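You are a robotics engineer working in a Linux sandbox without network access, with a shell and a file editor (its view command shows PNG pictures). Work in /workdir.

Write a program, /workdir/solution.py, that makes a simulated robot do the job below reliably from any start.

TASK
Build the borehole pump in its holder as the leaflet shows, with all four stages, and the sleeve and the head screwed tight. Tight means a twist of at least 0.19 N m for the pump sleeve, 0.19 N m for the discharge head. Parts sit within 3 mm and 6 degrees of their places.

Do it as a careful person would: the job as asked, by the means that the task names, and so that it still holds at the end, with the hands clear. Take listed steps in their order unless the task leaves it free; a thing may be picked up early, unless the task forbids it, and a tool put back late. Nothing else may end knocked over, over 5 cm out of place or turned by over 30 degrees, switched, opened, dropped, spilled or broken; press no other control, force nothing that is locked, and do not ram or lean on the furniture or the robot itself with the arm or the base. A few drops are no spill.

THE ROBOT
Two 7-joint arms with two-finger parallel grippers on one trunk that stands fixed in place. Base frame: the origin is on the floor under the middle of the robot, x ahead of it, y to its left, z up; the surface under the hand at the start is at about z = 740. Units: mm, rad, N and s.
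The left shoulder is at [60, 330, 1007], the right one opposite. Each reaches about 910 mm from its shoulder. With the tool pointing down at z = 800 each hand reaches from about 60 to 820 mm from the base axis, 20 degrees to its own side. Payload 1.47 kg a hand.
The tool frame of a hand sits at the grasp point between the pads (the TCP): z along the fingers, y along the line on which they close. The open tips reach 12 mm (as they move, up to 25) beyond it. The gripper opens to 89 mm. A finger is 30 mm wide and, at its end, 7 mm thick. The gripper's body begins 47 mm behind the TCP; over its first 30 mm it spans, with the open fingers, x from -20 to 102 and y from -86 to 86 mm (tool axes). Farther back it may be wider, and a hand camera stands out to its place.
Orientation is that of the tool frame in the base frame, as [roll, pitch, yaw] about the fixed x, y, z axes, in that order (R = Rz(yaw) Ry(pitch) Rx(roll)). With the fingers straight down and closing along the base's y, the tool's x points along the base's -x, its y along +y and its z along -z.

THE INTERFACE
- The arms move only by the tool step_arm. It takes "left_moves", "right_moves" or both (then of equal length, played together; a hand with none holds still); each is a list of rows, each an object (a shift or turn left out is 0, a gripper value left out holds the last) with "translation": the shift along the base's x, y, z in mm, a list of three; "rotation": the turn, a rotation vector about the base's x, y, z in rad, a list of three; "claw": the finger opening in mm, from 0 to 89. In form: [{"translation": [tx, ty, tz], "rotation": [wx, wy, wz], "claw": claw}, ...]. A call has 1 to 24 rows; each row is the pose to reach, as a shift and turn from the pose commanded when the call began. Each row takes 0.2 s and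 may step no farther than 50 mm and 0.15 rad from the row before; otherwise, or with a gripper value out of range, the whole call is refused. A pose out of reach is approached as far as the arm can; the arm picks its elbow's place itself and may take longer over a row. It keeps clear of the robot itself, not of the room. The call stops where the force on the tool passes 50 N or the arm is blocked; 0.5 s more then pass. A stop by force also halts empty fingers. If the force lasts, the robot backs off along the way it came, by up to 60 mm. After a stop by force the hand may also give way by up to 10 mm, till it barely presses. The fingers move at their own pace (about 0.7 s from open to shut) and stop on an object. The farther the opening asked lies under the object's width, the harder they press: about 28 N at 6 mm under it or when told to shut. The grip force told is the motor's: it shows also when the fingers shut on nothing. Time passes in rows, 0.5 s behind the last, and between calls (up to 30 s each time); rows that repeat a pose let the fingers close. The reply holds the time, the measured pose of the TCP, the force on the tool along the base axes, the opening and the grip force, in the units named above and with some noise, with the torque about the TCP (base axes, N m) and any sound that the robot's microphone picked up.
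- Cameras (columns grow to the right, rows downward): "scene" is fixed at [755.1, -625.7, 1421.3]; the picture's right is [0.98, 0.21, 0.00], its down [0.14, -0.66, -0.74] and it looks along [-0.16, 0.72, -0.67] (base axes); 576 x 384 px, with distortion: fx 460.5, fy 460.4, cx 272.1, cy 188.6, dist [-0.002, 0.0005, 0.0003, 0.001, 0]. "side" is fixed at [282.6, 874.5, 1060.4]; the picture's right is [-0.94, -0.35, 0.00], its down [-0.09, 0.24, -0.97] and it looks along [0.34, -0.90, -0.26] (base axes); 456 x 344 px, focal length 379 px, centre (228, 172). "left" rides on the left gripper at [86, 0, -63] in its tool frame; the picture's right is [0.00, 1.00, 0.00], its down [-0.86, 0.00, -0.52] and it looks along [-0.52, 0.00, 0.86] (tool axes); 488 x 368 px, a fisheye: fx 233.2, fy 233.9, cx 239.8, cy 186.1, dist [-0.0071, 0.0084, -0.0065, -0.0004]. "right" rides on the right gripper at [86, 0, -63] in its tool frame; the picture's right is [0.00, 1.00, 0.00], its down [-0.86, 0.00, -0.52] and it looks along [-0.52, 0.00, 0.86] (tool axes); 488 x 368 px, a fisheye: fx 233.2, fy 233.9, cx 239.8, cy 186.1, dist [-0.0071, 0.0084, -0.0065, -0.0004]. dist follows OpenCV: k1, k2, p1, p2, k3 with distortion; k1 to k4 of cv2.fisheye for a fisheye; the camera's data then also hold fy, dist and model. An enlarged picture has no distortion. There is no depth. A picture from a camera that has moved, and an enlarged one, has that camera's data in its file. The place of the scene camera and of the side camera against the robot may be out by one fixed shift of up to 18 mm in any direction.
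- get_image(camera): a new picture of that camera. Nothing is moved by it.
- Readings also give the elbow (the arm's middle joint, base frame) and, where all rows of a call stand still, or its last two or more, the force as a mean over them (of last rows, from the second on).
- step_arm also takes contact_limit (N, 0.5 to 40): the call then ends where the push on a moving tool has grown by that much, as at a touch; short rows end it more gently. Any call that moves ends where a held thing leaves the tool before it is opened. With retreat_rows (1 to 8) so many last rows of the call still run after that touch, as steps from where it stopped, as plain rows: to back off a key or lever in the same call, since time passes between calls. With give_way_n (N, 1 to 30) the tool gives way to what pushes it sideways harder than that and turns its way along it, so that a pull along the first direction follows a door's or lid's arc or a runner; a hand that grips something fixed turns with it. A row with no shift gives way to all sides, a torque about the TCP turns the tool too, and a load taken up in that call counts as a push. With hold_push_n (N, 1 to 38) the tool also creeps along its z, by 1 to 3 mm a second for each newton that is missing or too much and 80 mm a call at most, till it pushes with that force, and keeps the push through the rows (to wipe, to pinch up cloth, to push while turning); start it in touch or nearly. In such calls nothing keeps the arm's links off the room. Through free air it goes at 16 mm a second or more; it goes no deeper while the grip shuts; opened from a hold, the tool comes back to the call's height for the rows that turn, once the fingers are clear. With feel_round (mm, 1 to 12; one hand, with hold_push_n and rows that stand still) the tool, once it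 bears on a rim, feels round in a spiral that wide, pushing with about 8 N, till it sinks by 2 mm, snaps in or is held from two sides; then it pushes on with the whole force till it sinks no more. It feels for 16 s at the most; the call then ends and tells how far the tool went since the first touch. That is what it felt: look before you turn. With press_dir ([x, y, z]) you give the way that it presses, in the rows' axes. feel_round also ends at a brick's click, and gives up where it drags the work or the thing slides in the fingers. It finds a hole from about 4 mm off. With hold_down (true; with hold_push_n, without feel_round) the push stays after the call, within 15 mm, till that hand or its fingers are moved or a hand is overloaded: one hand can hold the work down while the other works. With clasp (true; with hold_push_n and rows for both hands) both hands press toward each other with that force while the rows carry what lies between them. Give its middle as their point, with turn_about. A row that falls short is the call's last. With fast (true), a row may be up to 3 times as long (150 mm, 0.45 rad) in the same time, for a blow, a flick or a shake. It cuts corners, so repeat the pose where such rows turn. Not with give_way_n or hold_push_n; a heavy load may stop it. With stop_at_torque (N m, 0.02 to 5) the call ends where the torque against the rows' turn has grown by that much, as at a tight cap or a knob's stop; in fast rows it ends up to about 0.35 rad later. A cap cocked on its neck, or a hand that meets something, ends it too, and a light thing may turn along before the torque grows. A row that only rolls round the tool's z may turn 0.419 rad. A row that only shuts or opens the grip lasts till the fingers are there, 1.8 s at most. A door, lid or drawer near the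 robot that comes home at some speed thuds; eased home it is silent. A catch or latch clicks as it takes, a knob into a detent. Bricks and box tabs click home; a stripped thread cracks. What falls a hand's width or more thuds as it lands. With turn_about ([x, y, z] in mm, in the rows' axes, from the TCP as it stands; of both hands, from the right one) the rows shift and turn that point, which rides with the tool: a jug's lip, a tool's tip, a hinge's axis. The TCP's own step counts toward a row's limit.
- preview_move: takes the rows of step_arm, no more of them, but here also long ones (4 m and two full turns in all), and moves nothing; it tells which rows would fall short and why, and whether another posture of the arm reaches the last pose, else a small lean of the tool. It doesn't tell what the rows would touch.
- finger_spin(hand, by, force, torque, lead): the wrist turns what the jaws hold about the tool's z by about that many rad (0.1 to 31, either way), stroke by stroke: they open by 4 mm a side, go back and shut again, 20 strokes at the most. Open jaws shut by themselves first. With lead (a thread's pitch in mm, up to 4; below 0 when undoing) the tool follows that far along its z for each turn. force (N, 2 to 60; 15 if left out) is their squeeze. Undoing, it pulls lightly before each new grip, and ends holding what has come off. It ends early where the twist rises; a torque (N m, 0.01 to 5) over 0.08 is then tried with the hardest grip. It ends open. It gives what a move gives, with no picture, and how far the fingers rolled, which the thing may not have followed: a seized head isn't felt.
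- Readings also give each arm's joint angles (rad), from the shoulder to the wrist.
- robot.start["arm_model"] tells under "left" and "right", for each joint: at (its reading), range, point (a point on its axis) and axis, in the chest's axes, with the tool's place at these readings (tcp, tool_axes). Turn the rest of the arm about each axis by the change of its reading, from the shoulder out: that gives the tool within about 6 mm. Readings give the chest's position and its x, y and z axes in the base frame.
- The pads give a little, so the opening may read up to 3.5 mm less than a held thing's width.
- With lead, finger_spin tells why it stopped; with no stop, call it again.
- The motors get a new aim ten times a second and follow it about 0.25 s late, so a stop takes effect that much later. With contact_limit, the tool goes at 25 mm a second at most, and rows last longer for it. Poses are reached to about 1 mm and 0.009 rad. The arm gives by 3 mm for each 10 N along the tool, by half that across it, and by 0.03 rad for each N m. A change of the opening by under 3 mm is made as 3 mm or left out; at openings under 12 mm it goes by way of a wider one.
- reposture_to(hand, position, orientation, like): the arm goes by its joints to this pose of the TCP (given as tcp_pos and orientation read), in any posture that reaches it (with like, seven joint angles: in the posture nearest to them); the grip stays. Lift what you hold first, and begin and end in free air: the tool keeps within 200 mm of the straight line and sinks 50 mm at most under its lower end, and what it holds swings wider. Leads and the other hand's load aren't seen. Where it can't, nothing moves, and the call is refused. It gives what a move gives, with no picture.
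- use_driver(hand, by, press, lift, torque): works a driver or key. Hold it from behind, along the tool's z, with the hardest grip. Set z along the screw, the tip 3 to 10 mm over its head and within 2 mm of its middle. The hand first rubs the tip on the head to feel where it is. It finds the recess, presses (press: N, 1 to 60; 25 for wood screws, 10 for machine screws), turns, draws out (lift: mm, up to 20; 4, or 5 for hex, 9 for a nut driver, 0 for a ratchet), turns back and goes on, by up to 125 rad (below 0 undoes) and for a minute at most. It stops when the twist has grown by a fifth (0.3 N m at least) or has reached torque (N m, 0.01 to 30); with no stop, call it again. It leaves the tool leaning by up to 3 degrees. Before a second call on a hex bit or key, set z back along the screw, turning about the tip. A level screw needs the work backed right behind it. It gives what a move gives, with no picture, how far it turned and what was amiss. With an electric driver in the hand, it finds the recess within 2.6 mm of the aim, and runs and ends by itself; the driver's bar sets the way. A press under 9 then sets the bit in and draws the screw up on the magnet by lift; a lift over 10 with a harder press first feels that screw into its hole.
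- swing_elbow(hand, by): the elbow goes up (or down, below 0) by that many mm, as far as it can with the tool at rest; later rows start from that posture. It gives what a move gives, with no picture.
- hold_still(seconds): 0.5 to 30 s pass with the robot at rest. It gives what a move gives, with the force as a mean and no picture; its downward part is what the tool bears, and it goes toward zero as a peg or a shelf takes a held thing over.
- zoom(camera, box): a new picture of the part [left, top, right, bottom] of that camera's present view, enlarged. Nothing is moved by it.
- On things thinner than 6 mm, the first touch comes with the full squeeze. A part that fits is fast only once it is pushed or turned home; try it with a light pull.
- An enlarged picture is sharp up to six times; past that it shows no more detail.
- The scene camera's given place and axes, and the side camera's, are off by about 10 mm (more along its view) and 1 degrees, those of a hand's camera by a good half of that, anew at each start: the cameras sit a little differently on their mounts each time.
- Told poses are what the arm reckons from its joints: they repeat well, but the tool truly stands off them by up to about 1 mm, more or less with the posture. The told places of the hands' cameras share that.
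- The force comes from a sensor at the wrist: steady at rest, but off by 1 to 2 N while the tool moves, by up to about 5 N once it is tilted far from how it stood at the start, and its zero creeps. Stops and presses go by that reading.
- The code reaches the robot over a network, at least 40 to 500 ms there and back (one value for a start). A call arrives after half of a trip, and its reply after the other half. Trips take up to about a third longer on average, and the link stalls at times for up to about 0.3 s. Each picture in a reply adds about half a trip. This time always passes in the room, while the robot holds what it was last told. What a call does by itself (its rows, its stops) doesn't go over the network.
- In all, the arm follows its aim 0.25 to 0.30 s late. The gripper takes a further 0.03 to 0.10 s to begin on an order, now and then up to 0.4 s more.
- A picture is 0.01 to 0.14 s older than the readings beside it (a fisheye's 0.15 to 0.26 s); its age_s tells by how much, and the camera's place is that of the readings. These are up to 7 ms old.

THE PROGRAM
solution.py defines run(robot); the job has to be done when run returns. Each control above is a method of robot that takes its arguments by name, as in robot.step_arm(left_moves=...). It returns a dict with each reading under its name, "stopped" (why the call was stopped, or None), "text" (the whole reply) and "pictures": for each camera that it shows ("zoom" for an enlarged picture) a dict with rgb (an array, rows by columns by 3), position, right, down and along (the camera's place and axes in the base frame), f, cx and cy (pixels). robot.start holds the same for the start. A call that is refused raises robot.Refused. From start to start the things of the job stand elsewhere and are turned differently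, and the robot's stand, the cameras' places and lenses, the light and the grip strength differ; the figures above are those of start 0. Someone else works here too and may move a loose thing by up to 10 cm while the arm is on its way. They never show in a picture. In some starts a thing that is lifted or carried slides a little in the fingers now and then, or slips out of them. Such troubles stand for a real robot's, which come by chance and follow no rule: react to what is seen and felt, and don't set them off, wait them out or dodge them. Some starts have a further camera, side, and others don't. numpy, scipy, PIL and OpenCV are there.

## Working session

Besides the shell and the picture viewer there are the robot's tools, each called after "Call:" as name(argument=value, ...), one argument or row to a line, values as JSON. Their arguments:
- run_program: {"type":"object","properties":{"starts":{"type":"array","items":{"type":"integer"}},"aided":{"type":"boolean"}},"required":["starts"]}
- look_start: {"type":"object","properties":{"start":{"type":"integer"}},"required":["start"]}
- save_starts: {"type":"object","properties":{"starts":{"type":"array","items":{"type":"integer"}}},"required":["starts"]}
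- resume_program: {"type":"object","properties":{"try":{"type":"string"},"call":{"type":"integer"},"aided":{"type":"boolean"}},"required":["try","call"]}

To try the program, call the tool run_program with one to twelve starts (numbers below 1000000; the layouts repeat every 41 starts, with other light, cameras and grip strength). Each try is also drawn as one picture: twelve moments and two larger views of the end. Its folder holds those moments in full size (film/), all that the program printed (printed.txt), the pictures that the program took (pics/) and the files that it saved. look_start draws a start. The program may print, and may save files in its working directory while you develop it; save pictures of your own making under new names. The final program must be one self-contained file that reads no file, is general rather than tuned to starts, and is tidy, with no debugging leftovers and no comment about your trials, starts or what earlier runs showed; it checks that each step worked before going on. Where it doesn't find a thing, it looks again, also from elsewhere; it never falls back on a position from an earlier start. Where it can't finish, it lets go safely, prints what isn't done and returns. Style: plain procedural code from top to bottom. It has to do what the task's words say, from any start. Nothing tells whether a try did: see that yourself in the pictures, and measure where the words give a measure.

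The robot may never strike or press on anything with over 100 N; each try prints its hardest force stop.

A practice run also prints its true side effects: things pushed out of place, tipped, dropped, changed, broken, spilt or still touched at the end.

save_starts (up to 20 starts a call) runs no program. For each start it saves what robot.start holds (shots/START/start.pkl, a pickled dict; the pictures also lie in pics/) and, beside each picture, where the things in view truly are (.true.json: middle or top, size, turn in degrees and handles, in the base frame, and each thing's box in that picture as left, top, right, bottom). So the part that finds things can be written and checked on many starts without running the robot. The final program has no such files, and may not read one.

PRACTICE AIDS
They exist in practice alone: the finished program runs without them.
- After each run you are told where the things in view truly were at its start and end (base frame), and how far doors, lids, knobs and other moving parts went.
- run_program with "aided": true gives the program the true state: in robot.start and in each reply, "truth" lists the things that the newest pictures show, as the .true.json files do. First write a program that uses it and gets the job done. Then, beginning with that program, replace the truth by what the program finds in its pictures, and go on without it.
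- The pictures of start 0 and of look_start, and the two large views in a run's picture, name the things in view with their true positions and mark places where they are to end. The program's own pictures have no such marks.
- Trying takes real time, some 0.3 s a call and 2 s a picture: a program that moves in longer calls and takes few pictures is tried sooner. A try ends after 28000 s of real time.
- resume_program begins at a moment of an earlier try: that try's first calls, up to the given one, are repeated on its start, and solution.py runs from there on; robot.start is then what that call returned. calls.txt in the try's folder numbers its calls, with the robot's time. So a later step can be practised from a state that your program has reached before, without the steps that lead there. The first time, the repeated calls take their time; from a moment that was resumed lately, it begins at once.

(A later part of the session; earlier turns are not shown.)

```bash
cd /workdir; cat src/c_cam.py src/d_shape.py src/e_see.py src/h_hold.py
```

```text
# ---------------------------------------------------------------- pictures

def corrected(view, error):
    """The view with its camera shifted and turned by a mounting error."""
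    return dict(view, eye=view['told_eye'] + view['told_axes'] @ error[:3],
                axes=view['told_axes'] @ turn(error[3:6]))


def project(view, points):
    local = (points - view['eye']) @ view['axes']
    return local[..., :2] * (view['f'] / np.maximum(local[..., 2:], 1.0)) + view['centre']


def look(hand, target, radius):
    """An enlarged picture of a ball round the target from the hand's camera."""
    tcp, rot = pose(hand)
    lens = S.lens[hand]
    camera = corrected({'told_eye': tcp + rot @ CAMERA_PLACE, 'told_axes': rot @ CAMERA_AXES},
                       S.mount[hand])
    local = (target - camera['eye']) @ camera['axes']
    off = max(np.hypot(*local[:2]), 1e-6)
    middle = local[:2] / off * np.arctan2(off, local[2]) * lens['f'] + [lens['cx'], lens['cy']]
    half = min(lens['f'] * np.arctan(radius / np.linalg.norm(local)), 170)
    middle = np.clip(middle, half, np.array(lens['rgb'].shape[1::-1]) - half)
    box = [int(v) for v in (*(middle - half), *(middle + half))]
    return prepared(call('zoom', camera=hand, box=box)['pictures']['zoom'], S.mount[hand])


def edge_field(rgb):
    """Edges as complex numbers: the size tells how clear they are, the angle is their doubled way."""
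    level = np.log(rgb + 25)
    across, down = cv2.Sobel(level, -1, 1, 0) / 8, cv2.Sobel(level, -1, 0, 1) / 8
    power = (across ** 2 + down ** 2).sum(2) + 0.03 ** 2
    return ((down ** 2 - across ** 2).sum(2) - 2j * (across * down).sum(2)) / power


def prepared(picture, error):
    """A view: the camera, the smoothed picture, its edges and the colour of the table in it."""
    rgb = cv2.GaussianBlur(np.asarray(picture['rgb'], np.float32), (0, 0), 0.9)
    u, _, vt = np.linalg.svd(np.transpose([picture['right'], picture['down'], picture['along']]))
    return corrected({'told_eye': np.array(picture['position']), 'told_axes': u @ vt,
                      'f': picture['f'], 'centre': np.array([picture['cx'], picture['cy']]),
                      'rgb': rgb, 'edges': edge_field(rgb), 'free': np.ones(rgb.shape[:2], np.float32),
                      'grey': np.median(rgb[::4, ::4], (0, 1))}, error)


def viewpoint(target, rot, slant, distance):
    """Where the tool stands for its camera to see the target, slant away from the tool's axis."""
    return target - rot @ (CAMERA_PLACE + distance * np.array([-np.sin(slant), 0, np.cos(slant)]))


# Sections of the parts: (radius, height) corners, counter-clockwise. A third entry marks a corner
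# that shows as an edge from every side.
SECTION = {
    'body': [(0, 0), (28.5, 0), (28.5, 8), (29, 8), (29, 9.8, 1), (25.3, 10), (25.3, 13), (15, 13),
             (15, 33.3), (25.3, 33.3), (25.3, 44.5), (23.8, 46, 1), (5.5, 46), (5.5, 123), (4, 126), (4, 144),
             (2, 146), (0, 146)],
    'screen': [(26.2, 0, 1), (28.9, 0, 1), (28.9, 24, 1), (26.2, 24, 1)],
    'impeller': [(5.6, 0, 1), (19.9, 0, 1), (19.9, 9, 1), (11.8, 9.8, 1), (11.8, 2), (8.5, 2), (8.5, 18.3),
                 (7.8, 19), (5.6, 19, 1)],
    'diffuser': [(21, 1), (22, 0, 1), (24.8, 0, 1), (25.3, 0.5), (25.3, 19), (24.3, 20), (22.3, 20), (22.3, 15), (11, 15),
                 (11, 20), (9, 20, 1), (9, 12, 1), (21, 12)],
    'spider': [(7.3, 1), (8.3, 0), (11.5, 0), (11.5, 6), (21, 6), (21, 0), (24.3, 0), (25.3, 1), (25.3, 15),
               (24.3, 16), (21, 16), (21, 10), (11.5, 10), (11.5, 16), (8.3, 16), (7.3, 15)],
    'bush': [(4.3, 0, 1), (6, 0), (7, 1), (7, 16), (8.9, 16), (8.9, 23.2), (8.1, 24, 1), (4.3, 24, 1)],
    'seat': [(9.6, 1.5), (11, 0, 1), (24.8, 0, 1), (25.3, 0.5), (25.3, 17), (24.4, 18), (14.5, 18.2, 1), (12.5, 18.2, 1),
             (9.6, 15.3)],
    'poppet': [(0, 0), (7.5, 0), (9, 1.5), (9, 7.5), (15, 7.5), (15, 11), (13, 12.3), (6, 12.3), (6, 27),
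               (5, 28), (0, 28)],
    'sleeve': [(26.2, 0, 1), (28.9, 0, 1), (28.9, 136, 1), (26.2, 136, 1)],
    'head': [(18, 0, 1), (24, 0), (25.5, 1.5), (25.5, 8.2), (28.9, 8.2), (28.9, 21.5), (26.5, 24, 1),
             (21.3, 24), (21.3, 43), (20.5, 44), (14.3, 44, 1), (12.9, 42.6, 1), (12.9, 22), (18, 22)],
}

# Rims that show from above, as (radius, height).
RIMS = {'body': [(24.5, 46), (28.7, 4)], 'screen': [(27.5, 24)], 'impeller': [(19.9, 9)], 'diffuser': [(24.8, 19)],
        'spider': [(24.8, 15)], 'bush': [(8.7, 23)], 'seat': [(25, 17)], 'poppet': [(15, 10)],
        'sleeve': [(27.5, 136)], 'head': [(28.5, 22)]}
# How the parts are told apart: a ring on the top (radius, height); the ranges of that ring's red, blue
# and brightness against the table, and of the middle's unevenness.
LOOKS = {
    'body': ((15, 46), (-0.06, 0.05), (-0.07, 0.07), (-0.4, 0.9), (0.17, 9)),
    'screen': ((27.5, 24), (-0.06, 0.05), (-0.07, 0.07), (-0.4, 0.9), (0, 0.07)),
    'impeller': ((16, 9.4), (-0.04, 0.07), (-0.16, -0.04), (0.3, 0.8), (0, 9)),
    'diffuser': ((17, 17), (-0.5, -0.12), (0.13, 0.4), (-0.5, 0.1), (0, 9)),
    'spider': ((16, 12), (-0.05, 0.1), (-0.1, 0.05), (-2.5, -0.6), (0, 9)),
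    'bush': ((6.8, 24), (-0.05, 0.28), (-0.8, -0.1), (-0.5, 0.8), (0, 9)),
    'seat': ((20, 18), (-0.7, -0.28), (-0.55, -0.28), (-0.2, 0.4), (0, 9)),
    'poppet': ((9, 12.3), (0.08, 0.22), (-1.3, -0.7), (0.0, 0.5), (0, 9)),
    'head': ((25, 24), (0.05, 0.32), (-1.0, -0.25), (-0.6, 0.7), (0, 9)),
}

# Where a standing part is gripped: its width there, the finger tips' height, and the lowest they may come.
GRIP = {'body': (10, 80, 50), 'screen': (57.5, 14, 2), 'impeller': (40, 1.5, 1.5), 'diffuser': (50, 10, 2),
        'spider': (50, 6, 2), 'bush': (17.7, 16, 2), 'seat': (50.4, 8, 2), 'poppet': (12, 16, 13.5),
        'sleeve': (58, 107, 2), 'head': (57, 11, 2)}
# For a part that does not stand: the heights at which it can be gripped, and its axis' tilt when it lies.
BANDS = {'body': [62, 75], 'screen': [12], 'impeller': [4.5], 'diffuser': [10], 'spider': [8], 'bush': [20],
         'seat': [9], 'poppet': [21], 'sleeve': [40, 68, 96], 'head': [15]}
LYING = dict.fromkeys(SECTION, np.pi / 2) | {'body': 1.69, 'bush': 1.45, 'poppet': 0.84}
UPRIGHT_GRIPS = [(0, 0), (0.26, 0), (-0.26, 0), (0.44, 0), (-0.44, 0), (0.62, 0), (0, 9), (0, -9), (0.8, 0)]

# The leaflet's order, with the height of each part's foot over the table once it is in place.
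STEPS = [('body', 8), ('screen', 18), ('impeller', 54), ('diffuser', 54), ('impeller', 74), ('diffuser', 74),
         ('impeller', 94), ('diffuser', 94), ('impeller', 114), ('diffuser', 114), ('spider', 134),
         ('bush', 134), ('seat', 150), ('poppet', 161), ('sleeve', 42), ('head', 170)]
# How far short of its seat a part may stop and yet be guided home when it is let go.
SLACK = {'body': 4, 'impeller': 14, 'diffuser': 14, 'bush': 10, 'seat': 7, 'poppet': 4}
THREAD = {'sleeve': 5.0, 'head': 4.0}
PITCH = 1.5
TIGHT = 0.19


# ---------------------------------------------------------------- outlines

def corners(kind):
    return np.array([corner[:2] for corner in SECTION[kind]], float)


def outline(kind, eye, spacing=3.0):
    """Points and tangents of the edges that a part shows to an eye, in the part's own axes."""
    section = corners(kind)
    sides = np.roll(section, -1, 0) - section
    normals = sides[:, ::-1] * [1, -1]
    far, toward = np.hypot(*eye[:2]), np.arctan2(eye[1], eye[0])
    rows = []
    for i, (r, z) in enumerate(section):
        angles = np.linspace(-np.pi, np.pi, int(2 * np.pi * r / spacing), endpoint=False)
        facing = [n[0] * (far * np.cos(angles) - r) + n[1] * (eye[2] - z) > 0
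                  for n in (normals[i - 1], normals[i])]
        convex = normals[i - 1] @ sides[i] < 0
        shown = facing[0] | facing[1] if len(SECTION[kind][i]) > 2 else (facing[0] != facing[1]) & convex
        rows += [(r, z, a, 0, 0, 1) for a in angles[shown]]
        if normals[i, 0] > 0:
            grazing = (r - normals[i, 1] / normals[i, 0] * (eye[2] - z)) / max(far, 1e-6)
            length = np.linalg.norm(sides[i])
            count = int(length * far / np.linalg.norm(eye) / spacing + 0.5) * (abs(grazing) < 1)
            rows += [(*(section[i] + sides[i] * (k + 0.5) / count), sign * np.arccos(grazing),
                      *(sides[i] / length), 0) for k in range(count) for sign in (1, -1)]
    r, z, angle, outward, upward, round_ = np.transpose(rows)
    cos, sin = np.cos(angle + toward), np.sin(angle + toward)
    points = np.stack([r * cos, r * sin, z], 1)
    tangents = np.stack([outward * cos - round_ * sin, outward * sin + round_ * cos, upward], 1)
    solid = cv2.fillPoly(np.zeros((640, 160), np.uint8), [np.int32(section * 4)], 1)
    solid = cv2.erode(solid, np.ones((3, 3), np.uint8))
    rays = (eye - points) / np.linalg.norm(eye - points, axis=1, keepdims=True)
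    probes = points[:, None] + rays[:, None] * np.geomspace(1.5, 140, 60)[:, None]
    hidden = sample(solid, np.stack([np.hypot(probes[..., 0], probes[..., 1]), probes[..., 2]], -1) * 4)
    return points[~hidden.any(1)], tangents[~hidden.any(1)]


def sample(image, pixels):
    """Nearest pixel values, zero outside the image."""
    u, v = np.rint(pixels[..., 0]).astype(int), np.rint(pixels[..., 1]).astype(int)
    inside = (u >= 0) & (u < image.shape[1]) & (v >= 0) & (v < image.shape[0])
    values = image[v * inside, u * inside]
    values[~inside] = 0
    return values


def edge_match(view, points, tangents):
    """How well the picture's edges follow these points (last but one axis): 0 to 1."""
    pixels = project(view, points)
    along = (project(view, points + 0.2 * tangents) - pixels) @ [1, 1j]
    doubled = along ** 2 / (np.abs(along) ** 2 + 1e-9)
    return (sample(view['edges'], pixels) * doubled.conj()).real.mean(-1)


def softened(view, blur):
    edges = view['edges']
    return dict(view, edges=cv2.GaussianBlur(edges.real, (0, 0), blur) + 1j * cv2.GaussianBlur(edges.imag, (0, 0), blur))


def edge_pixels(view, points, tangents, reach):
    """The picture's nearest strong edge across each point: pixels, normals and weights."""
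    pixels = project(view, points)
    along = project(view, points + 0.2 * tangents) - pixels
    along /= np.linalg.norm(along, axis=1, keepdims=True) + 1e-9
    across = along[:, ::-1] * [1, -1]
    scale = view['f'] / np.median((points - view['eye']) @ view['axes'][:, 2])
    reach = max(reach * scale, 1.0)
    steps = np.arange(-np.ceil(2 * reach) - 1, np.ceil(2 * reach) + 1.1, 0.5)
    strips = [np.float32(pixels[:, None] + steps[:, None] * across[:, None] + side * along[:, None])
              for side in (-1.5, 0, 1.5)]
    colour = np.mean([cv2.remap(view['rgb'], strip, None, cv2.INTER_LINEAR,
                                borderMode=cv2.BORDER_REPLICATE) for strip in strips], 0)
    slope = np.linalg.norm(colour[:, 2:] - colour[:, :-2], axis=2)
    before, at, after = slope[:, :-2], slope[:, 1:-1], slope[:, 2:]
    rank = np.sqrt(at) * (at >= before) * (at >= after) * np.exp(-0.5 * (steps[2:-2] / reach) ** 2)
    best = (np.arange(len(points)), rank.argmax(1))
    bend = np.minimum(before[best] - 2 * at[best] + after[best], -1e-6)
    offset = steps[2:-2][best[1]] + np.clip(0.25 * (before[best] - after[best]) / bend, -0.5, 0.5)
    inside = sample(np.ones(view['rgb'].shape[:2]), pixels)
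    weight = np.minimum(at[best] / (0.06 * colour.mean((1, 2)) + 1), 1) * inside * (rank.max(1) > 0)
    return pixels + offset[:, None] * across, across, weight / scale


def refine(sights, start, steps, reaches=(1.5, 0.8, 0.5)):
    """Fits numbers to edges. sights(numbers) gives a (view, points, tangents) for each picture."""
    numbers, steps = np.array(start, float), np.array(steps, float)
    for reach in reaches:
        found = [edge_pixels(*sight, reach) for sight in sights(numbers)]

        def misses(change):
            return np.concatenate(
                [((project(view, points) - pixels) * across).sum(1) * weight
                 for (view, points, _), (pixels, across, weight) in zip(sights(numbers + change * steps), found)]
                + [0.05 * change])
        numbers = numbers + steps * least_squares(misses, np.zeros(len(steps)), loss='cauchy',
                                                  f_scale=reach / 2).x
    return numbers




# ---------------------------------------------------------------- picking up and putting down

def carried():
    """The held part, where it is now."""
    tcp, rot = pose(S.held.hand)
    return thing(S.held.kind, tcp + rot @ S.held.place, rot @ S.held.rot)


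def tool_for(place, rot):
    """The pose of the tool that brings the held part to this pose."""
    tool = rot @ S.held.rot.T
    return place - tool @ S.held.place, tool


def upright_grip(part, yaw, tilt, aside=0):
    """The tool's pose for a part that stands; aside moves the part across the pads."""
    width, height, lowest = GRIP[part.kind]
    aside = aside - 15 * np.sin(tilt)
    height = max(height, lowest + 15 * abs(np.sin(tilt)) + aside * np.sin(tilt))
    rot = aim(yaw, tilt)
    return part.place + height * UP - rot @ [aside, 0, tip(width)], rot


def yaw_of(rot):
    return np.arctan2(-rot[0, 1], rot[1, 1])


def plan_upright(parts, seat=None):
    """The cost, hand, part and pose of the easiest grip on one of these standing parts.

    With a seat, the way over the pump counts too. Parts near the pump go first."""
    options = [(np.inf, None, parts[0], None)]
    for (tilt, aside), part, hand in product(UPRIGHT_GRIPS, parts, HANDS):
        cost = 2.5 * abs(tilt) + abs(aside) / 4 + min(np.linalg.norm(part.place - S.holder.place) - 130, 0) / 30
        if cost > min(option[0] for option in options) or np.linalg.norm(part.place - shoulder(hand)) > 950:
            continue
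        yaws = yaw_of(part.rot) + np.arange(0, 6.28, np.pi / 3 if part.kind == 'body' else np.pi / 12)
        poses = [upright_grip(part, yaw, tilt, aside) for yaw in yaws]
        costs = effort(hand, *zip(*poses), GRIP[part.kind][0] + 14, [part])
        if seat is not None and np.isfinite(costs.min()):
            above = thing(part.kind, [*S.holder.place[:2], max(seat, stack_top() + 10)])
            there = posture(hand, *zip(*[upright_grip(above, yaw, tilt) for yaw in np.arange(12) * np.pi / 6]))[1]
            cost += min(2 * np.maximum(there, np.roll(there, 1)).min(), 4)
        options.append((cost + costs.min(), hand, part, poses[costs.argmin()]))
    note('plan', min(options, key=lambda option: option[0])[:2])
    return min(options, key=lambda option: option[0])


def close_on(hand, part, place):
    """Shuts the fingers on a part if the tool is at its place. Returns whether they hold it."""
    width = GRIP[part.kind][0]
    gripped = arrived(hand, place, 2.5) and fingers(hand, width - 8)
    note('grip', part.kind, gripped, pose(hand)[0] - place, np.degrees(np.arccos(min(1, -pose(hand)[1][2, 2]))))
    if abs(gripped - width + 0.5) > 2.6:
        fingers(hand, width + 14)
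        line(hand, pose(hand)[0] - 80 * pose(hand)[1][:, 2])
        find_anew(part)
        raise Trouble(f'the {part.kind} was not gripped')
    tcp, rot = pose(hand)
    S.held = thing(part.kind, (part.place - tcp) @ rot, rot.T @ part.rot)
    S.held.hand, S.held.width = hand, gripped
    S.parts = [other for other in S.parts if other is not part]
    on_shaft = np.linalg.norm((part.place - S.holder.place)[:2]) < 10
    line(hand, tcp + max(60, on_shaft * (stack_top() + 10 - part.place[2])) * UP)


def take(hand, part, grip):
    """Looks at the part from near by, grips it and lifts it."""
    offset, axes = (grip[0] - part.place) @ part.rot, part.rot.T @ grip[1]
    travel(hand, grip[0] - 80 * grip[1][:, 2], grip[1], GRIP[part.kind][0] + 14)
    radius, size = corners(part.kind).max(0)
    confirm(part, look(hand, part.place + part.rot[:, 2] * size / 2, max(size / 2 + 20, radius + 45)))
    place, rot = part.place + part.rot @ offset, part.rot @ axes
    line(hand, place - 45 * rot[:, 2], rot)
    line(hand, place, rot, touch=8)
    close_on(hand, part, place)


def sight_held(view, doubt):
    """Corrects the held part's place between the fingers from a view of it."""
    tcp, tool = pose(S.held.hand)
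    points, tangents = edges_of(carried(), view)
    points, tangents = (points - tcp) @ tool, tangents @ tool
    rays = points[:, None] + np.linspace(0.02, 0.8, 40)[:, None] * (CAMERA_PLACE - points[:, None])
    behind = ((np.abs(rays[..., 0]) < 16) & (rays[..., 2] < tip(S.held.width) + 1)
              & (np.abs(np.abs(rays[..., 1]) - S.held.width / 2 - 7) < 7.5)).any(1)
    shown = ~behind & (sample(view['free'], project(view, tcp + points @ tool.T)) > 0)
    points, tangents = points[shown], tangents[shown]

    def sights(numbers):
        rot = tool @ turn([0, numbers[3], 0])
        return [(view, points @ rot.T + tcp + tool @ numbers[:3], tangents @ rot.T)]
    offsets = np.array([(x, y, z) for x, z, _ in shifts(9, 1) for y in (-1, 0, 1)])
    slid = [(edge_match(view, sight[1] + (offsets @ tool.T)[:, None], sight[2]), pitch)
            for pitch in np.arange(-0.3, 0.31, 0.06) for sight in sights([0, 0, 0, pitch])]
    matches, pitch = max(slid, key=lambda found: found[0].max())
    free = refine(sights, [*offsets[matches.argmax()], pitch], [1, 1, 1, 0.05], (1.0, 0.6, 0.4))
    level = np.c_[np.linalg.svd(tool[2:])[2][1:].T]
    flat = refine(lambda numbers: sights([*(level @ numbers), 0]), [0, 0], [1, 1], (1.5, 0.8, 0.4))
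    flat = np.append(level @ flat, 0)
    scores = [edge_match(*sights(numbers)[0]) for numbers in (flat, free)]
    note('held', S.held.kind, flat, free, np.array(scores))
    slid = doubt or np.linalg.norm((free - flat) * [1, 1, 1, 40]) > 4.5
    numbers = free if slid and scores[1] > scores[0] + 0.06 else flat
    if max(scores) < 0.4:
        raise Trouble(f'the {S.held.kind} sits askew in the fingers')
    rot = turn([0, numbers[3], 0])
    S.held.place, S.held.rot = rot @ S.held.place + numbers[:3], rot @ S.held.rot
    note_truth(carried())


def let_go():
    """Opens the fingers a little; returns the part as it was left."""
    hand, part, width = S.held.hand, carried(), S.held.width
    S.held = None
    fingers(hand, width + 11)
    return part


def draw_back(hand, way=80):
    tcp, rot = pose(hand)
    line(hand, tcp - way * rot[:, 2])


def put_down(rot, next_grip=None):
    """Sets the held part on a free place, leaning as these axes do, and opens the fingers round it.

    The place suits a further grip as well, if one is given in the part's axes."""
    hand, kind = S.held.hand, S.held.kind
    goals = [resting(kind, spot, turn([0, 0, yaw]) @ rot) for spot in free_spots() for yaw in np.arange(8) * np.pi / 4]
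    costs = np.array([0.005 * i if room(skin(goal)).min() > 15 else np.inf for i, goal in enumerate(goals)])
    for offset, axes in [tool_for(np.zeros(3), np.eye(3))] + [next_grip] * bool(next_grip):
        places = np.array([goal.place + goal.rot @ offset + 11 * UP for goal in goals])
        costs += effort(hand, places, [goal.rot @ axes for goal in goals], S.held.width + 14)
    note('put', kind, costs.min(), goals[costs.argmin()].place)
    if not np.isfinite(costs.min()):
        raise Trouble(f'there is no free place for the {kind}')
    goal = goals[costs.argmin()]
    travel(hand, *tool_for(goal.place + 60 * UP, goal.rot))
    line(hand, *tool_for(goal.place - 45 * UP, goal.rot), touch=5)
    S.parts.append(resting(kind, middle_of(let_go()), goal.rot))
    return S.parts[-1]


def set_aside(rot=np.eye(3)):
    """Leaves the held part on a free place, standing unless other axes are given."""
    hand = S.held.hand
    part = put_down(rot)
    draw_back(hand)
    return part
```

```bash
cd /workdir; cat src/f_find.py
```

```text
# ---------------------------------------------------------------- finding things

CELL = 2.0
CHART_CORNER = np.array([236.0, -660.0])
CHART_SIZE = (362, 720)


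def thing(kind, place, rot=np.eye(3)):
    """Something on the table: the middle of its foot and its axes."""
    return SimpleNamespace(kind=kind, place=np.array(place, float), rot=rot)


def chart(views, height, measure):
    """A measure of the pictures, laid flat on the plane at this height: the mean over the views."""
    total, count = 0, 1e-3
    cells = np.float32([[150, 300], [150, 400], [250, 300], [250, 400]])
    for view in views:
        pixels = project(view, np.c_[CHART_CORNER + cells * CELL, [height] * 4])
        warp = cv2.getPerspectiveTransform(np.float32(pixels), cells)
        flat = cv2.warpPerspective(view['rgb'] / np.float32(view['grey'] / 128), warp, CHART_SIZE,
                                   borderMode=cv2.BORDER_REPLICATE)
        seen = cv2.warpPerspective(view['free'], warp, CHART_SIZE)
        total, count = total + measure(flat) * seen, count + seen
    return total / count


def peaks(field, pattern, reach, yaws, count):
    """The best places (x, y, yaw, score) of a pattern, given in its own axes, on a chart."""
    span = np.arange(-reach, reach + 1, CELL)
    scores = []
    for yaw in yaws:
        kernel = pattern((span + 1j * span[:, None]) * np.exp(-1j * yaw))
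        if np.iscomplexobj(field):
            kernel = kernel * np.exp(2j * yaw)
        scores.append(sum(cv2.filter2D(np.float32(part(field)), -1, np.float32(part(kernel)))
                          for part in (np.real, np.imag)[:1 + np.iscomplexobj(field)]))
    best = np.max(scores, 0)
    rows, columns = np.nonzero(best == cv2.dilate(best, np.ones((9, 9))))
    order = np.argsort(-best[rows, columns])[:count]
    return [(*(CHART_CORNER + [column * CELL, row * CELL]), yaws[np.argmax([s[row, column] for s in scores])],
             best[row, column]) for row, column in zip(rows[order], columns[order])]


def box(local, half_x, half_y):
    return (np.abs(local.real) < half_x) & (np.abs(local.imag) < half_y)


def contrast(inside, around):
    around = around & ~inside
    return inside / inside.sum() - around / around.sum()


def find_leaflet(views):
    """The middle of the leaflet's lower edge and its axes."""
    light = chart(views, TABLE + 5, lambda rgb: np.clip(np.log(rgb.mean(2) / 128 + 1e-3), -0.2, 0.3))
    x, y, yaw, _ = peaks(light, lambda at: contrast(box(at - 6, 6, 210), box(at, 12, 230)), 240,
                         np.arange(-0.5, 0.51, 0.025), 1)[0]
    return thing('leaflet', [x, y, TABLE], turn([0, 0, yaw]))


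def find_holder(views):
    blue = chart(views, TABLE + 8, lambda rgb: np.clip(np.log((rgb[..., 2] + 9) / (rgb[..., 0] + 9)), 0, 0.3))

    def plate(at):
        return contrast(box(at, 45, 70) & ~(box(at, 32, 39) & ~box(at, 22, 29)), box(at, 53, 78))
    x, y, yaw, score = peaks(blue, plate, 100, np.arange(-1.6, 1.6, 0.05), 1)[0]
    return thing('holder', [x, y, TABLE], turn([0, 0, yaw])) if score > 0.06 else None


def holder_edges(eye):
    """The far edges of the holder's plate and frame, in its own axes."""
    points, tangents = [], []
    for half, height in (((45.05, 69.9), 6.65), ((31.7, 38.7), 14.9)):
        for axis, sign in ((0, 1), (0, -1), (1, 1), (1, -1)):
            if sign * eye[axis] < half[axis] - 4:
                along = np.eye(3)[1 - axis]
                middle = sign * half[axis] * np.eye(3)[axis] + height * UP
                points += [middle + along * half[1 - axis] * share for share in np.linspace(-0.9, 0.9, 20)]
                tangents += [along] * 20
    return np.array(points), np.array(tangents)


def shifts(reach, step):
    span = np.arange(-reach, reach + step / 2, step)
    return np.array([(x, y, 0.0) for x in span for y in span])


def finger_edges(tcp, tool):
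    """Edges of the fingers, 50 mm open, in the base frame."""
    lines = np.array([[(-12, 25.35, 21.55), (12, 25.35, 21.55)], [(15, 32.6, 20), (15, 32.6, 12)],
                      [(15, 28, 20.95), (15, 31, 20.95)]])
    lines = np.vstack([lines, lines * [1, -1, 1]]) @ tool.T
    ways = np.tile(lines[:, 1] - lines[:, 0], (60, 1))
    points = tcp + np.tile(lines[:, 0], (60, 1)) + np.linspace(0, 1, len(ways))[:, None] * ways
    return points, ways / np.linalg.norm(ways, axis=1, keepdims=True)


def fit_mount(views, holder, close_view, close_edges):
    """The camera's mounting error and the holder's pose that fit views of the holder and the fingers."""
    edges = [holder_edges((view['eye'] - holder.place) @ holder.rot) for view in views]

    def sights(numbers):
        rot = turn([0, 0, numbers[8]]) @ holder.rot
        place = holder.place + [*numbers[6:8], 0]
        return [(corrected(view, numbers), points @ rot.T + place, tangents @ rot.T)
                for view, (points, tangents) in zip(views, edges)] + [(corrected(close_view, numbers), *close_edges)]
    steps, seen = np.array([4, 4, 8, 0.01, 0.01, 0.01, 10, 10, 0.05]), []
    near = np.vstack([shifts(14, 0.5) + depth * UP for depth in range(-20, 21, 2)]) @ close_view['axes'].T
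    for (view, points, tangents), offsets in zip(sights(np.zeros(9)), [shifts(24, 1)] * len(views) + [near]):
        few = slice(None, None, 7 if offsets is near else 1)
        best = edge_match(softened(view, 2), points[few] + offsets[:, None], tangents[few]).argmax()
        seen.append(project(view, points + offsets[best]))
    rough = least_squares(lambda change: np.concatenate(
        [(project(view, points) - pixels).ravel() for (view, points, _), pixels in zip(sights(change * steps), seen)]
        + [10 * change]), np.zeros(9), loss='soft_l1', f_scale=3).x
    numbers = refine(sights, rough * steps, steps, (2, 1.2, 0.8, 0.5))
    placed = thing('holder', holder.place + [*numbers[6:8], 0], turn([0, 0, numbers[8]]) @ holder.rot)
    return numbers[:6], placed, [edge_match(*sight) for sight in sights(numbers)]


def ring(radius, height):
    angles = np.linspace(0, 2 * np.pi, 24, endpoint=False)
    return np.c_[radius * np.cos(angles), radius * np.sin(angles), [height] * 24]


def edges_of(part, view):
    """The outline that a part shows in a view, in the base frame."""
    eye = (view['eye'] - part.place) @ part.rot
    points, tangents = holder_edges(eye) if part.kind == 'holder' else outline(part.kind, eye)
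    return points @ part.rot.T + part.place, tangents @ part.rot.T


def wall(sleeve, view):
    """Lines of points along the side of the sleeve that faces the camera."""
    eye = (view['eye'] - sleeve.place) @ sleeve.rot
    angles = np.arctan2(eye[1], eye[0]) + np.linspace(-1.15, 1.15, 24)
    lines = np.array([[29 * heading(angle) + z * UP for z in range(12, 125, 2)] for angle in angles])
    return sleeve.place + lines @ sleeve.rot.T


def likeness(part, view, reach):
    """How like the part the picture is near its place (None: out of view), and the best shift."""
    points, tangents = edges_of(part, view)
    if sample(view['free'], project(view, points)).mean() < (0.7 if part.kind == 'sleeve' else 0.9):
        return None
    offsets = shifts(reach, 1.0)
    matches = edge_match(view, points + offsets[:, None], tangents)
    score, place = matches.max(), part.place + offsets[matches.argmax()]
    if part.kind == 'sleeve':
        sheen = edge_match(view, wall(part, view) + place - part.place, part.rot[:, 2]).mean()
        score += 0.5 * sheen - 0.2 - 0.1 * upright(part)
    elif upright(part):
        top, around = (np.median(sample(view['rgb'], project(view, place + ring(*at))), 0) + 5
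                       for at in (LOOKS[part.kind][0], (corners(part.kind)[:, 0].max() + 14, 0)))
        red, green, blue = np.log(top / (view['grey'] + 5))
        inner = sample(view['rgb'], project(view, place + np.vstack([ring(6, 12), ring(10, 12)])))
        looks = [red - green, blue - green, np.log(top[1] / around[1]), np.log(inner[:, 1] + 10).std()]
        score -= np.abs(looks - np.clip(looks, *np.transpose(LOOKS[part.kind][1:]))) @ [2, 2, 0.5, 2]
    return score, offsets[matches.argmax()]


def leaning(yaw, tilt):
    """The axes of a part whose own axis is tilted toward yaw."""
    return turn([0, 0, yaw]) @ turn([0, tilt, 0])


def upright(part):
    return part.rot[2, 2] > 0.99


def resting(kind, middle, rot):
    """A part on the table, with these axes and its middle over a point."""
    place = np.array([*middle[:2], 0]) - middle_of(thing(kind, [0, 0, 0], rot))
    place[2] = TABLE + (corners(kind) @ [np.hypot(*rot[:2, 2]), -rot[2, 2]]).max()
    return thing(kind, place, rot)


def candidates(views, kind):
    """Poses worth a closer test: standing where a rim shows, and for the sleeve lying as well."""
    parts = []
    for radius, height in RIMS[kind]:
        found = peaks(chart(views, TABLE + height, edge_field),
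                      lambda at: -np.exp(-((np.abs(at) - radius) / 2) ** 2 + 2j * np.angle(at)), 34, [0],
                      3 if kind == 'sleeve' else 20)
        parts += [thing(kind, [x, y, TABLE]) for x, y, _, _ in found]
    if kind == 'sleeve':
        found = peaks(chart(views, TABLE + 45, edge_field),
                      lambda at: contrast(box(at, 68, 26), box(at, 80, 26)) + box(at, 68, 26) / 1770,
                      100, np.arange(-1.6, 1.6, 0.05), 3)
        parts += [resting(kind, (x, y), leaning(yaw + change, np.pi / 2))
                  for x, y, yaw, _ in found for change in (-0.06, 0, 0.06)]
    return parts


def gap(part, points):
    """How far points are from the part's outer hull."""
    local = (points - part.place) @ part.rot
    if part.kind == 'leaflet':
        return np.maximum(local @ [-np.cos(0.45), 0, np.sin(0.45)], np.abs(local[..., 1]) - 212) - 5
    if part.kind == 'holder':
        return np.min([np.linalg.norm(np.maximum(np.abs(local) - block, 0), axis=-1)
                       for block in ([45, 70, 13], [32, 39, 16])], 0)
    far, section = np.hypot(local[..., 0], local[..., 1]), corners(part.kind)
    blocks = [(section[section[:, 1] >= top, 0].max(), top) for top in set(section[:, 1])]
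    return np.min([np.hypot(np.maximum(far - radius, 0), local[..., 2] - np.clip(local[..., 2], 0, top))
                   for radius, top in blocks], 0)


def middle_of(part):
    return part.place + part.rot[:, 2] * {'sleeve': 68, 'body': 25, 'head': 20}.get(part.kind, 11)


def skin(part, margin=0):
    """Points round a part or the leaflet, in the base frame."""
    if part.kind == 'leaflet':
        points = np.array([(x, y, z) for x, z in ((0, 5), (142, 266)) for y in (-210, 210)])
    else:
        points = np.vstack([ring(radius + margin, height)[::2] for radius, height in corners(part.kind)])
    return part.place + points @ part.rot.T


def without(view, things):
    """The view with these things blanked out."""
    free = view['free'].copy()
    for points in [skin(other, 5) for other in things]:
        if ((points - view['eye']) @ view['axes'][:, 2]).min() > 10:
            cv2.fillConvexPoly(free, cv2.convexHull(np.int32(project(view, points))), 0)
    return dict(view, free=free)


def find_parts(views, wanted, least=0.3):
    """The parts that the views show as they are laid out, of each kind as many as are wanted at the most."""
    views = [without(view, [S.leaflet]) for view in views]
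    rated, parts = [], []
    for kind in set(wanted):
        for part in candidates(views, kind):
            if gap(S.holder, middle_of(part) * [1, 1, 0] + TABLE * UP) == 0:
                continue
            near = [view for view in views if sample(view['free'], project(view, middle_of(part)[None]))[0]]
            results = [likeness(part, view, {'sleeve': 10, 'body': 6}.get(kind, 3)) for view in near]
            results = [result for result in results if result]
            if results:
                scores = [score for score, _ in results]
                part.place = part.place + results[np.argmax(scores)][1]
                part.score = (max(scores) + np.mean(scores)) / 2
                rated.append(part)
    for part in sorted(rated, key=lambda part: 0.2 * (part.kind == 'bush') - part.score):
        apart = all(gap(other, middle_of(part)) > 4 and gap(part, middle_of(other)) > 4 for other in parts)
        if part.score > least and apart and sum(p.kind == part.kind for p in parts) < wanted.count(part.kind):
            parts.append(part)
    return parts


def strays(views, kind):
    """Places where the views show something of this kind's colour that no known thing accounts for."""
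    views = [without(view, [S.leaflet] + S.stack + S.parts) for view in views]
    if kind == 'sleeve':
        found = find_parts(views, [kind] * 2, 0.2)
        note('stray sleeve', [(middle_of(part), part.score) for part in found])
        return [middle_of(part) for part in found]
    red, blue, light = LOOKS[kind][1:4]

    def measure(rgb):
        level = np.log(rgb + 5)
        tint = np.dstack([level[..., 0] - level[..., 1], level[..., 2] - level[..., 1], level[..., 1] - np.log(133)])
        off = np.abs(tint - np.clip(tint, *np.transpose([red, blue, light]))) @ [10, 10, 2]
        return np.abs(edge_field(rgb)) * cv2.dilate(np.exp(-off ** 2), np.ones((3, 3)))
    radius = corners(kind)[:, 0].max() + 4
    field = chart(views, TABLE + 15, measure)
    found = peaks(field, lambda at: contrast(np.abs(at) < radius, np.abs(at) < 2 * radius), 66, [0], 12)
    found = [(score / (1 + 2 * (gap(S.holder, np.array([x, y, TABLE])) < 5)), x, y) for x, y, _, score in found]
    places = []
    for score, x, y in sorted(found, reverse=True):
        if score > 0.05 and all(np.hypot(x - place[0], y - place[1]) > 40 for place in places):
            places.append(np.array([x, y, TABLE + 15]))
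            note('stray', kind, x, y, score)
    return places


def settle(part, views):
    """Fits a part's place and axis to the views. Returns how many edge points bear it out, and their share."""
    skew = np.cross(views[0]['axes'][:, 2], views[-1]['axes'][:, 2])
    for reaches in ((3, 2), (1.2, 0.7)):
        middle, edges = middle_of(part), [edges_of(part, view) for view in views]

        def moved(numbers):
            rot = turn(part.rot[:, :2] @ numbers[3:5])
            return rot, middle - rot @ middle + numbers[:3]

        def sights(numbers):
            rot, shift = moved(numbers)
            return [(dict(view, eye=view['eye'] + sign * numbers[5] * skew), points @ rot.T + shift, tangents @ rot.T)
                    for view, (points, tangents), sign in zip(views, edges, (1, -1))]
        numbers = refine(sights, np.zeros(6), [2, 2, 1, 0.1, 0.1, 1], reaches)
        views, (rot, shift) = [sight[0] for sight in sights(numbers)], moved(numbers)
        part.place, part.rot = rot @ part.place + shift, rot @ part.rot
    matches = [(len(points), edge_match(view, points, tangents))
               for view in views for points, tangents in [edges_of(part, view)]]
    return sum(count * (match - 0.3) for count, match in matches), np.mean([match for _, match in matches])


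def fit_pose(kind, middle, views):
    """A part near a point, however it lies, as views from two sides show it; None if they show none."""
    tilts = {'body': (0, 1.45, 1.57, 1.69), 'sleeve': (0, np.pi / 2)}.get(kind, np.linspace(0, np.pi, 13))
    size = np.hypot(*corners(kind).max(0) * [1, 0.6])
    soft = [softened(view, 1.2 * view['f'] / np.linalg.norm(middle - view['eye'])) for view in views]
    across, slides = np.vstack([view['axes'].T[:2] for view in views] + [0.2 * UP]), shifts(24, 2)
    tries = []
    for tilt in tilts:
        for yaw in np.linspace(0, 2 * np.pi, 1 + int(size * np.sin(tilt)), endpoint=False):
            part, score, found = resting(kind, middle, leaning(yaw, tilt)), 0, []
            for view in soft:
                points, tangents = edges_of(part, view)
                matches = edge_match(view, points[::2] + (slides @ view['axes'].T)[:, None], tangents[::2])
                score += len(points) * (matches.max() - 0.1)
                found += [*slides[matches.argmax(), :2]]
            part.place = part.place + np.linalg.lstsq(across, found + [0], rcond=None)[0]
            tries.append((score, tilt, part))
    best = {tilt: part for _, tilt, part in sorted(tries, key=lambda option: option[0])}
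    part = max(best.values(), key=lambda part: settle(part, views)[0])
    share, part = max([(settle(twin, views)[1], twin) for twin in (part, reversed_(part))], key=lambda fit: fit[0])
    note('pose', kind, share, middle_of(part), np.degrees(np.arccos(part.rot[2, 2])))
    if kind in ('screen', 'spider') and part.rot[2, 2] < 0:
        part = reversed_(part)
    if abs(part.rot[2, 2]) > 0.99:
        middle, part.rot = middle_of(part), leaning(0, np.pi * (part.rot[2, 2] < 0))
        part.place = part.place + middle - middle_of(part)
    on_table = resting(kind, middle_of(part), part.rot)
    if share > 0.42 and part.place[2] > on_table.place[2] - 10:
        return on_table if part.place[2] < on_table.place[2] + 5 else part
    return None


def reversed_(part):
    """The same thing, its top taken for its foot."""
    return thing(part.kind, part.place + part.rot[:, 2] * corners(part.kind)[:, 1].max(), part.rot * [1, -1, -1])
```

```bash
cd /workdir; cat src/g_plan.py; tail -40 runs/040_start99/notes.txt; ls runs/040_start99 | head -50
```

```text
# ---------------------------------------------------------------- choosing poses

def tip(opening):
    """How far the finger tips reach beyond the TCP."""
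    return np.sqrt(55 ** 2 - (opening / 2 - 9.03) ** 2) - 30.04


def gripper(opening):
    """Points on the hand, in the tool's axes."""
    points = [(x, side * (opening / 2 + out), tip(opening) - back) for x in (-15, -5, 5, 15) for side in (1, -1)
              for out, back in ((0, 0), (7, 0), (13, 10), (14, 25), (20, 43), (31, 60), (42, 76))]
    points += [(x, y, -47) for x in (-22, 0, 22) for y in range(-52, 53, 13)]
    points += [(x, y, z) for x in (-35, 35) for y in range(-52, 53, 13) for z in (-60, -90)]
    points += [(x, y, z) for x in range(44, 105, 15) for y in (-14, 0, 14) for z in (-56, -88)]
    points += [(-57, y, z) for y in (-17, 0, 17) for z in (-92, -115, -135)]
    return np.vstack([points] + [ring(48, z) for z in (-120, -170, -220, -270)])


def room(points, ignored=()):
    """How far points are from everything known on the table."""
    things = [other for other in [S.holder, S.leaflet] + S.stack + S.parts if other]
    return np.min([gap(other, points) for other in things if not any(other is part for part in ignored)]
                  + [np.full(points.shape[:-1], 999)], 0)


def effort(hand, places, rots, opening, ignored=(), back=80):
    """What it costs to bring the tool to these poses along its own axis (infinite: it cannot)."""
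    places, rots = np.reshape(places, (-1, 3)), np.reshape(rots, (-1, 3, 3))
    joints, cost = posture(hand, places, rots)
    cost = np.maximum(cost, posture(hand, places - back * rots[:, :, 2], rots)[1])
    elbows, wrists = chain(hand, joints)[3][:, 3:5].transpose(1, 0, 2)
    cost[room(np.linspace(wrists, elbows, 8)).min(0) < 65] = np.inf
    robot = np.vstack([np.linspace(shoulder(OTHER[hand]), parking(OTHER[hand]), 4), S.chest - [60, 0, 0]])
    near = np.linalg.norm((np.stack([wrists, places])[:, :, None] - robot)[..., :2], axis=-1).min((0, 2))
    cost += np.maximum(330 - near, 0) / 25
    for spot in S.barred[hand]:
        cost += 5 * (np.linalg.norm((places - WRIST * rots[:, :, 2] - spot)[:, :2], axis=1) < 70)
    for i in np.flatnonzero(np.isfinite(cost)):
        points = places[i] + gripper(opening) @ rots[i].T
        clear = room(np.vstack([points - way * rots[i][:, 2] for way in (0, back / 4, back / 2, back)]), ignored).min()
        cost[i] += max(0, 14 - clear) ** 2 / 40 if clear > 1.5 and points[:, 2].min() > TABLE + 0.5 else np.inf
    return cost


def view_from(target, sides, slopes, distance, radius):
    """Looks at a target from the easiest of these sides; a slope is the angle from straight above."""
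    options = []
    for hand, slope in product(HANDS, slopes):
        out, poses = bearing(hand, target), []
        for side in sides:
            ray = np.sin(slope) * heading(side) + np.cos(slope) * UP
            if room(target + np.arange(40, distance, 10)[:, None] * ray, S.parts).min() < 15:
                continue
            for lean in (0, 0.3, 0.6, 0.9):
                for yaw in np.pi + np.arange(-4, 5) * 0.5:
                    rot = turn(lean * heading(out - np.pi / 2)) @ aim(out + yaw)
                    off = np.linalg.norm(ray - rot @ [np.sin(0.4), 0, -np.cos(0.4)])
                    if off < 0.4:
                        poses.append((target + distance * ray - rot @ CAMERA_PLACE, rot, off + lean / 3))
        if poses:
            places, rots, costs = zip(*poses)
            costs = effort(hand, places, rots, 89, back=0) + costs + 0.3 * arrived(hand, parking(hand), 10)
            options.append((costs.min() + 4 * abs(slope - slopes[0]), hand, places[costs.argmin()], rots[costs.argmin()]))
    cost, hand, place, rot = min(options, key=lambda option: option[0], default=[np.inf] * 4)
    if not np.isfinite(cost):
        return None
    travel(hand, place, rot, 89)
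    return look(hand, target, radius)


def free_spots():
    """Places on the table with room round them that the arm next to the pump reaches, the roomiest first."""
    spots = np.array([(x, y, TABLE) for x in range(390, 661, 30) for y in range(-330, 451, 30)], float)
    spots = spots[np.linalg.norm((spots - shoulder(nearer_hand(S.holder.place)))[:, :2], axis=1) < 620]
    clear = np.minimum(room(spots + 8 * UP), room(spots + 50 * UP))
    return spots[np.argsort(-np.minimum(clear, 140), kind='stable')[:40:2]]


# ---------------------------------------------------------------- looking round

def sweep(nudge=0.0):
    """Pictures of the whole table, by hand."""
    views = {hand: [] for hand in HANDS}
    for hand, rows in (('left', (440, 190)), ('right', (-320, -60))):
        for y, columns in zip(rows, ((0, 1), (1, 0))):
            for far in columns:
                target, rot = np.array([460 + 275 * far, y + nudge, TABLE]), aim(np.pi, 0.52 * far)
                travel(hand, viewpoint(target, rot, 0.28, 390), rot)
                views[hand].append(look(hand, target, 215))
    return views


def calibrate(hand):
    """Learns how the hand's camera sits from four views of the holder."""
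    target, out = S.holder.place + 8 * UP, bearing(hand, S.holder.place)
    views = []
    fingers(hand, 89)
    for yaw, slant, distance in ((1.7, 0.55, 305), (np.pi, 0.55, 300), (np.pi, 0.05, 400), (-1.7, 0.55, 305)):
        rot = turn(0.3 * heading(out - np.pi / 2)) @ aim(out + yaw)
        travel(hand, viewpoint(target, rot, slant, distance), rot)
        views.append(look(hand, target, 105))
    fingers(hand, 50)
    tcp, rot = pose(hand)
    mount, holder, matches = fit_mount(views, S.holder, look(hand, tcp + 12 * rot[:, 2], 52), finger_edges(tcp, rot))
    note('mount', hand, mount * [1, 1, 1, 100, 100, 100], holder.place, np.array(matches))
    if np.mean(matches[:-1]) < 0.6 or matches[-1] < 0.7:
        raise Trouble('the holder is not seen clearly')
    S.mount[hand], S.holder = mount, holder


def get_bearings():
    """Finds the holder, the leaflet and the parts, and sets the cameras right."""
    for nudge in (0, 60, -60):
        views = sweep(nudge)
        S.holder = find_holder(views['left'] + views['right'])
        try:
            if S.holder is None:
                raise Trouble('the holder is not found')
            calibrate('right')
            calibrate('left')
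        except Trouble as trouble:
            print(trouble)
            continue
        views = [corrected(view, S.mount[hand]) for hand in HANDS for view in views[hand]]
        S.leaflet = find_leaflet(views)
        S.parts = find_parts(views, missing())
        if missing():
            take_stock()
        return
    raise Trouble('the holder is not found')


def missing():
    """The kinds of the parts that are neither built in nor known on the table."""
    kinds = [kind for kind, _ in STEPS[len(S.stack):]]
    for part in S.parts:
        kinds.remove(part.kind)
    return kinds


def nearer_hand(place):
    return min(HANDS, key=lambda hand: np.linalg.norm(place - shoulder(hand)))


def study(kind, middle):
    """Looks at a place from two sides; returns the part of this kind that is there, if there is one."""
    out, radius = bearing(nearer_hand(middle), middle), 130 if kind in ('body', 'sleeve') else 75
    views = [view_from(middle, out + side * np.array([1.3, 1.8, 2.3, 2.7]), (0.6, 0.35), 290, radius) for side in (1, -1)]
    views = [view for view in views if view]
    part = fit_pose(kind, middle, views) if views else None
    return part if part and room(middle_of(part)) > 0 else None


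def still_there(part, views):
    scores = [result[0] for result in [likeness(part, view, 4) for view in views] if result]
    return max(scores, default=1) > 0.3


def take_stock(place=None):
    """Brings the list of parts up to date: round a place and then, while one is missing, all over the table."""
    for nudge in (0, 40, -40)[place is None:]:
        if nudge:
            views = sum(sweep(nudge).values(), [])
        else:
            target = np.array([*place[:2], TABLE])
            sides = bearing(nearer_hand(target), target) + np.arange(12) * np.pi / 6
            views = [view for view in [view_from(target, sides, (0, 0.25, 0.5), 370, 190)] if view]
        open_views = [without(view, S.stack) for view in views]
        S.parts = [part for part in S.parts if still_there(part, open_views)]
        note('missing', nudge, missing())
        S.arrow_read &= 'sleeve' not in missing()
        for kind in dict.fromkeys(missing() if views else []):
            for middle in strays(views, kind)[:missing().count(kind) + 1]:
                if kind in missing() and room(middle) > 0:
                    S.parts += [part for part in [study(kind, middle)] if part]
        if not missing():
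            return


def search(kind):
    """The parts of a kind; if none is known, the table is looked over anew."""
    if not any(part.kind == kind for part in S.parts):
        take_stock()
    parts = [part for part in S.parts if part.kind == kind]
    if not parts:
        raise Trouble(f'the {kind} is not found')
    return parts


def find_anew(part):
    """Forgets where a part was thought to be, and looks round for it."""
    S.parts = [other for other in S.parts if other is not part]
    take_stock(middle_of(part))


def confirm(part, view):
    """Fits a part on the table to a close view; if it is not there, looks round for it."""
    points, tangents = edges_of(part, view)
    offsets = shifts(9, 0.6)
    matches = edge_match(view, points + offsets[:, None], tangents)
    middle, lying = middle_of(part), abs(part.rot[2, 2]) < 0.9

    def moved(numbers):
        rot = turn([0, 0, numbers[2] * lying])
        return rot, middle - rot @ middle + [*numbers[:2], 0]

    def sights(numbers):
        rot, shift = moved(numbers)
        return [(view, points @ rot.T + shift, tangents @ rot.T)]
    numbers = refine(sights, offsets[matches.argmax()], [1, 1, 0.03], (2.5, 1.5, 0.8, 0.5)[1 - lying:])
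    note('locate', part.kind, matches.max(), edge_match(*sights(numbers)[0]), numbers)
    if edge_match(*sights(numbers)[0]) < 0.38:
        find_anew(part)
        raise Trouble(f'the {part.kind} is no longer where it was')
    rot, shift = moved(numbers)
    part.place, part.rot = rot @ part.place + shift, rot @ part.rot


def best_yaw(part, view, groups, period):
    """The part's turn that lays its marks best on the picture's edges.

    Marks are lines (start, end) in groups; one counts while it is on the side of the camera."""
    yaws, scores = np.arange(0, period, 0.02), []
    shares = np.linspace(0.1, 0.9, 10)[:, None, None]
    for yaw in yaws:
        scores.append(0)
        for group, all_round in groups:
            lines = np.array(group) @ (part.rot @ turn([0, 0, yaw])).T
            near = all_round | (lines.sum(1)[:, :2] @ (view['eye'] - part.place)[:2] > 0)
            starts, ways = lines[near, 0], lines[near, 1] - lines[near, 0]
            scores[-1] += edge_match(view, part.place + starts + shares * ways, ways / 20).mean()
    scores = np.array(scores)
    scores = scores + np.roll(scores, 1) + np.roll(scores, -1)
    note('yaw', part.kind, np.degrees(yaws[scores.argmax()]), scores.max() / 3, np.median(scores) / 3)
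    return part.rot @ turn([0, 0, yaws[scores.argmax()]])


def body_turn(body, view):
    """The body's axes: x along the flats of its foot, toward a corner of its hexagon shaft."""
    shaft = [[5.77 * heading(k * np.pi / 3) + z * UP for z in (52, 122)] for k in range(6)]
    ribs = [[23.6 * heading((k + 0.5) * np.pi / 2 + side) + z * UP for z in (13, 30)]
            for k in range(4) for side in (-0.106, 0.106)]
    flats = [[(-18, y, 0), (18, y, 0)] for y in (-22, 22)]
    flats += [[(x, y, 0), (x, y, 8)] for x in (-18.1, 18.1) for y in (-22, 22)]
    return best_yaw(body, view, [(shaft, False), (ribs, False), (flats, False)], np.pi)


def bore_turn(impeller, view):
    """The impeller's axes: x toward a corner of its hexagon bore."""
    bore = [[6.1 * heading(angle) + 19 * UP for angle in np.array([k, k + 1]) * np.pi / 3] for k in range(6)]
    return best_yaw(impeller, view, [(bore, True)], np.pi / 3)
1202 pose head 0.17 [630.44 -18.85 749.06] 130.84
1222 pose head 0.0 [568.56 -41.76 766.91] 105.99
1222 TROUBLE the head is not found
1251 missing 40 ['head']
1251 stray head 554.0 230.0 0.07
1251 stray head 646.0 224.0 0.05
1265 pose head 0.0 [556.65 222.49 785.76] 74.37
1289 pose head 0.15 [620.92 204.48 765.26] 48.59
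1320 missing -40 ['head']
1320 stray head 616.0 -44.0 0.07
1320 stray head 566.0 -40.0 0.05
1334 pose head 0.17 [630.03 -18.53 749.89] 131.13
1354 pose head 0.0 [556.37 -35.14 766.46] 91.01
1354 TROUBLE the head is not found
1382 missing 40 ['head']
1382 stray head 558.0 228.0 0.06
1382 stray head 642.0 222.0 0.05
1398 pose head 0.02 [580.53 213.82 777.52] 114.04
1422 pose head 0.15 [635.03 208.87 770.64] 49.05
1449 missing -40 ['head']
1449 stray head 616.0 -46.0 0.06
1462 pose head 0.15 [625.24  -8.34 773.45] 126.61
1462 TROUBLE the head is not found
1492 missing 40 ['head']
1492 stray head 556.0 230.0 0.06
1508 pose head 0.02 [565.04 212.52 789.9 ] 86.16
1533 missing -40 ['head']
1533 stray head 614.0 -46.0 0.06
1533 stray head 664.0 156.0 0.06
1533 stray head 564.0 -42.0 0.05
1546 pose head 0.17 [628.63 -18.36 750.  ] 131.23
1565 pose head 0.23 [638.63 134.65 755.76] 108.94
1565 TROUBLE the head is not found
1596 missing 40 ['head']
1596 stray head 562.0 222.0 0.06
1610 pose head 0.04 [578.02 214.62 785.19] 108.6
1638 missing -40 ['head']
1638 stray head 616.0 -46.0 0.06
1651 pose head 0.15 [625.11  -8.   775.  ] 126.66
1651 TROUBLE the head is not found
calls.txt
film
film.png
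notes.txt
pics
printed.txt
solution.py
state_135.pkl
state_153.pkl
state_171.pkl
state_189.pkl
state_207.pkl
state_226.pkl
state_244.pkl
state_264.pkl
state_283.pkl
state_301.pkl
state_319.pkl
state_336.pkl
state_353.pkl
state_370.pkl
state_420.pkl
state_446.pkl
state_48.pkl
state_506.pkl
state_574.pkl
state_634.pkl
state_694.pkl
state_88.pkl
trace.txt
```

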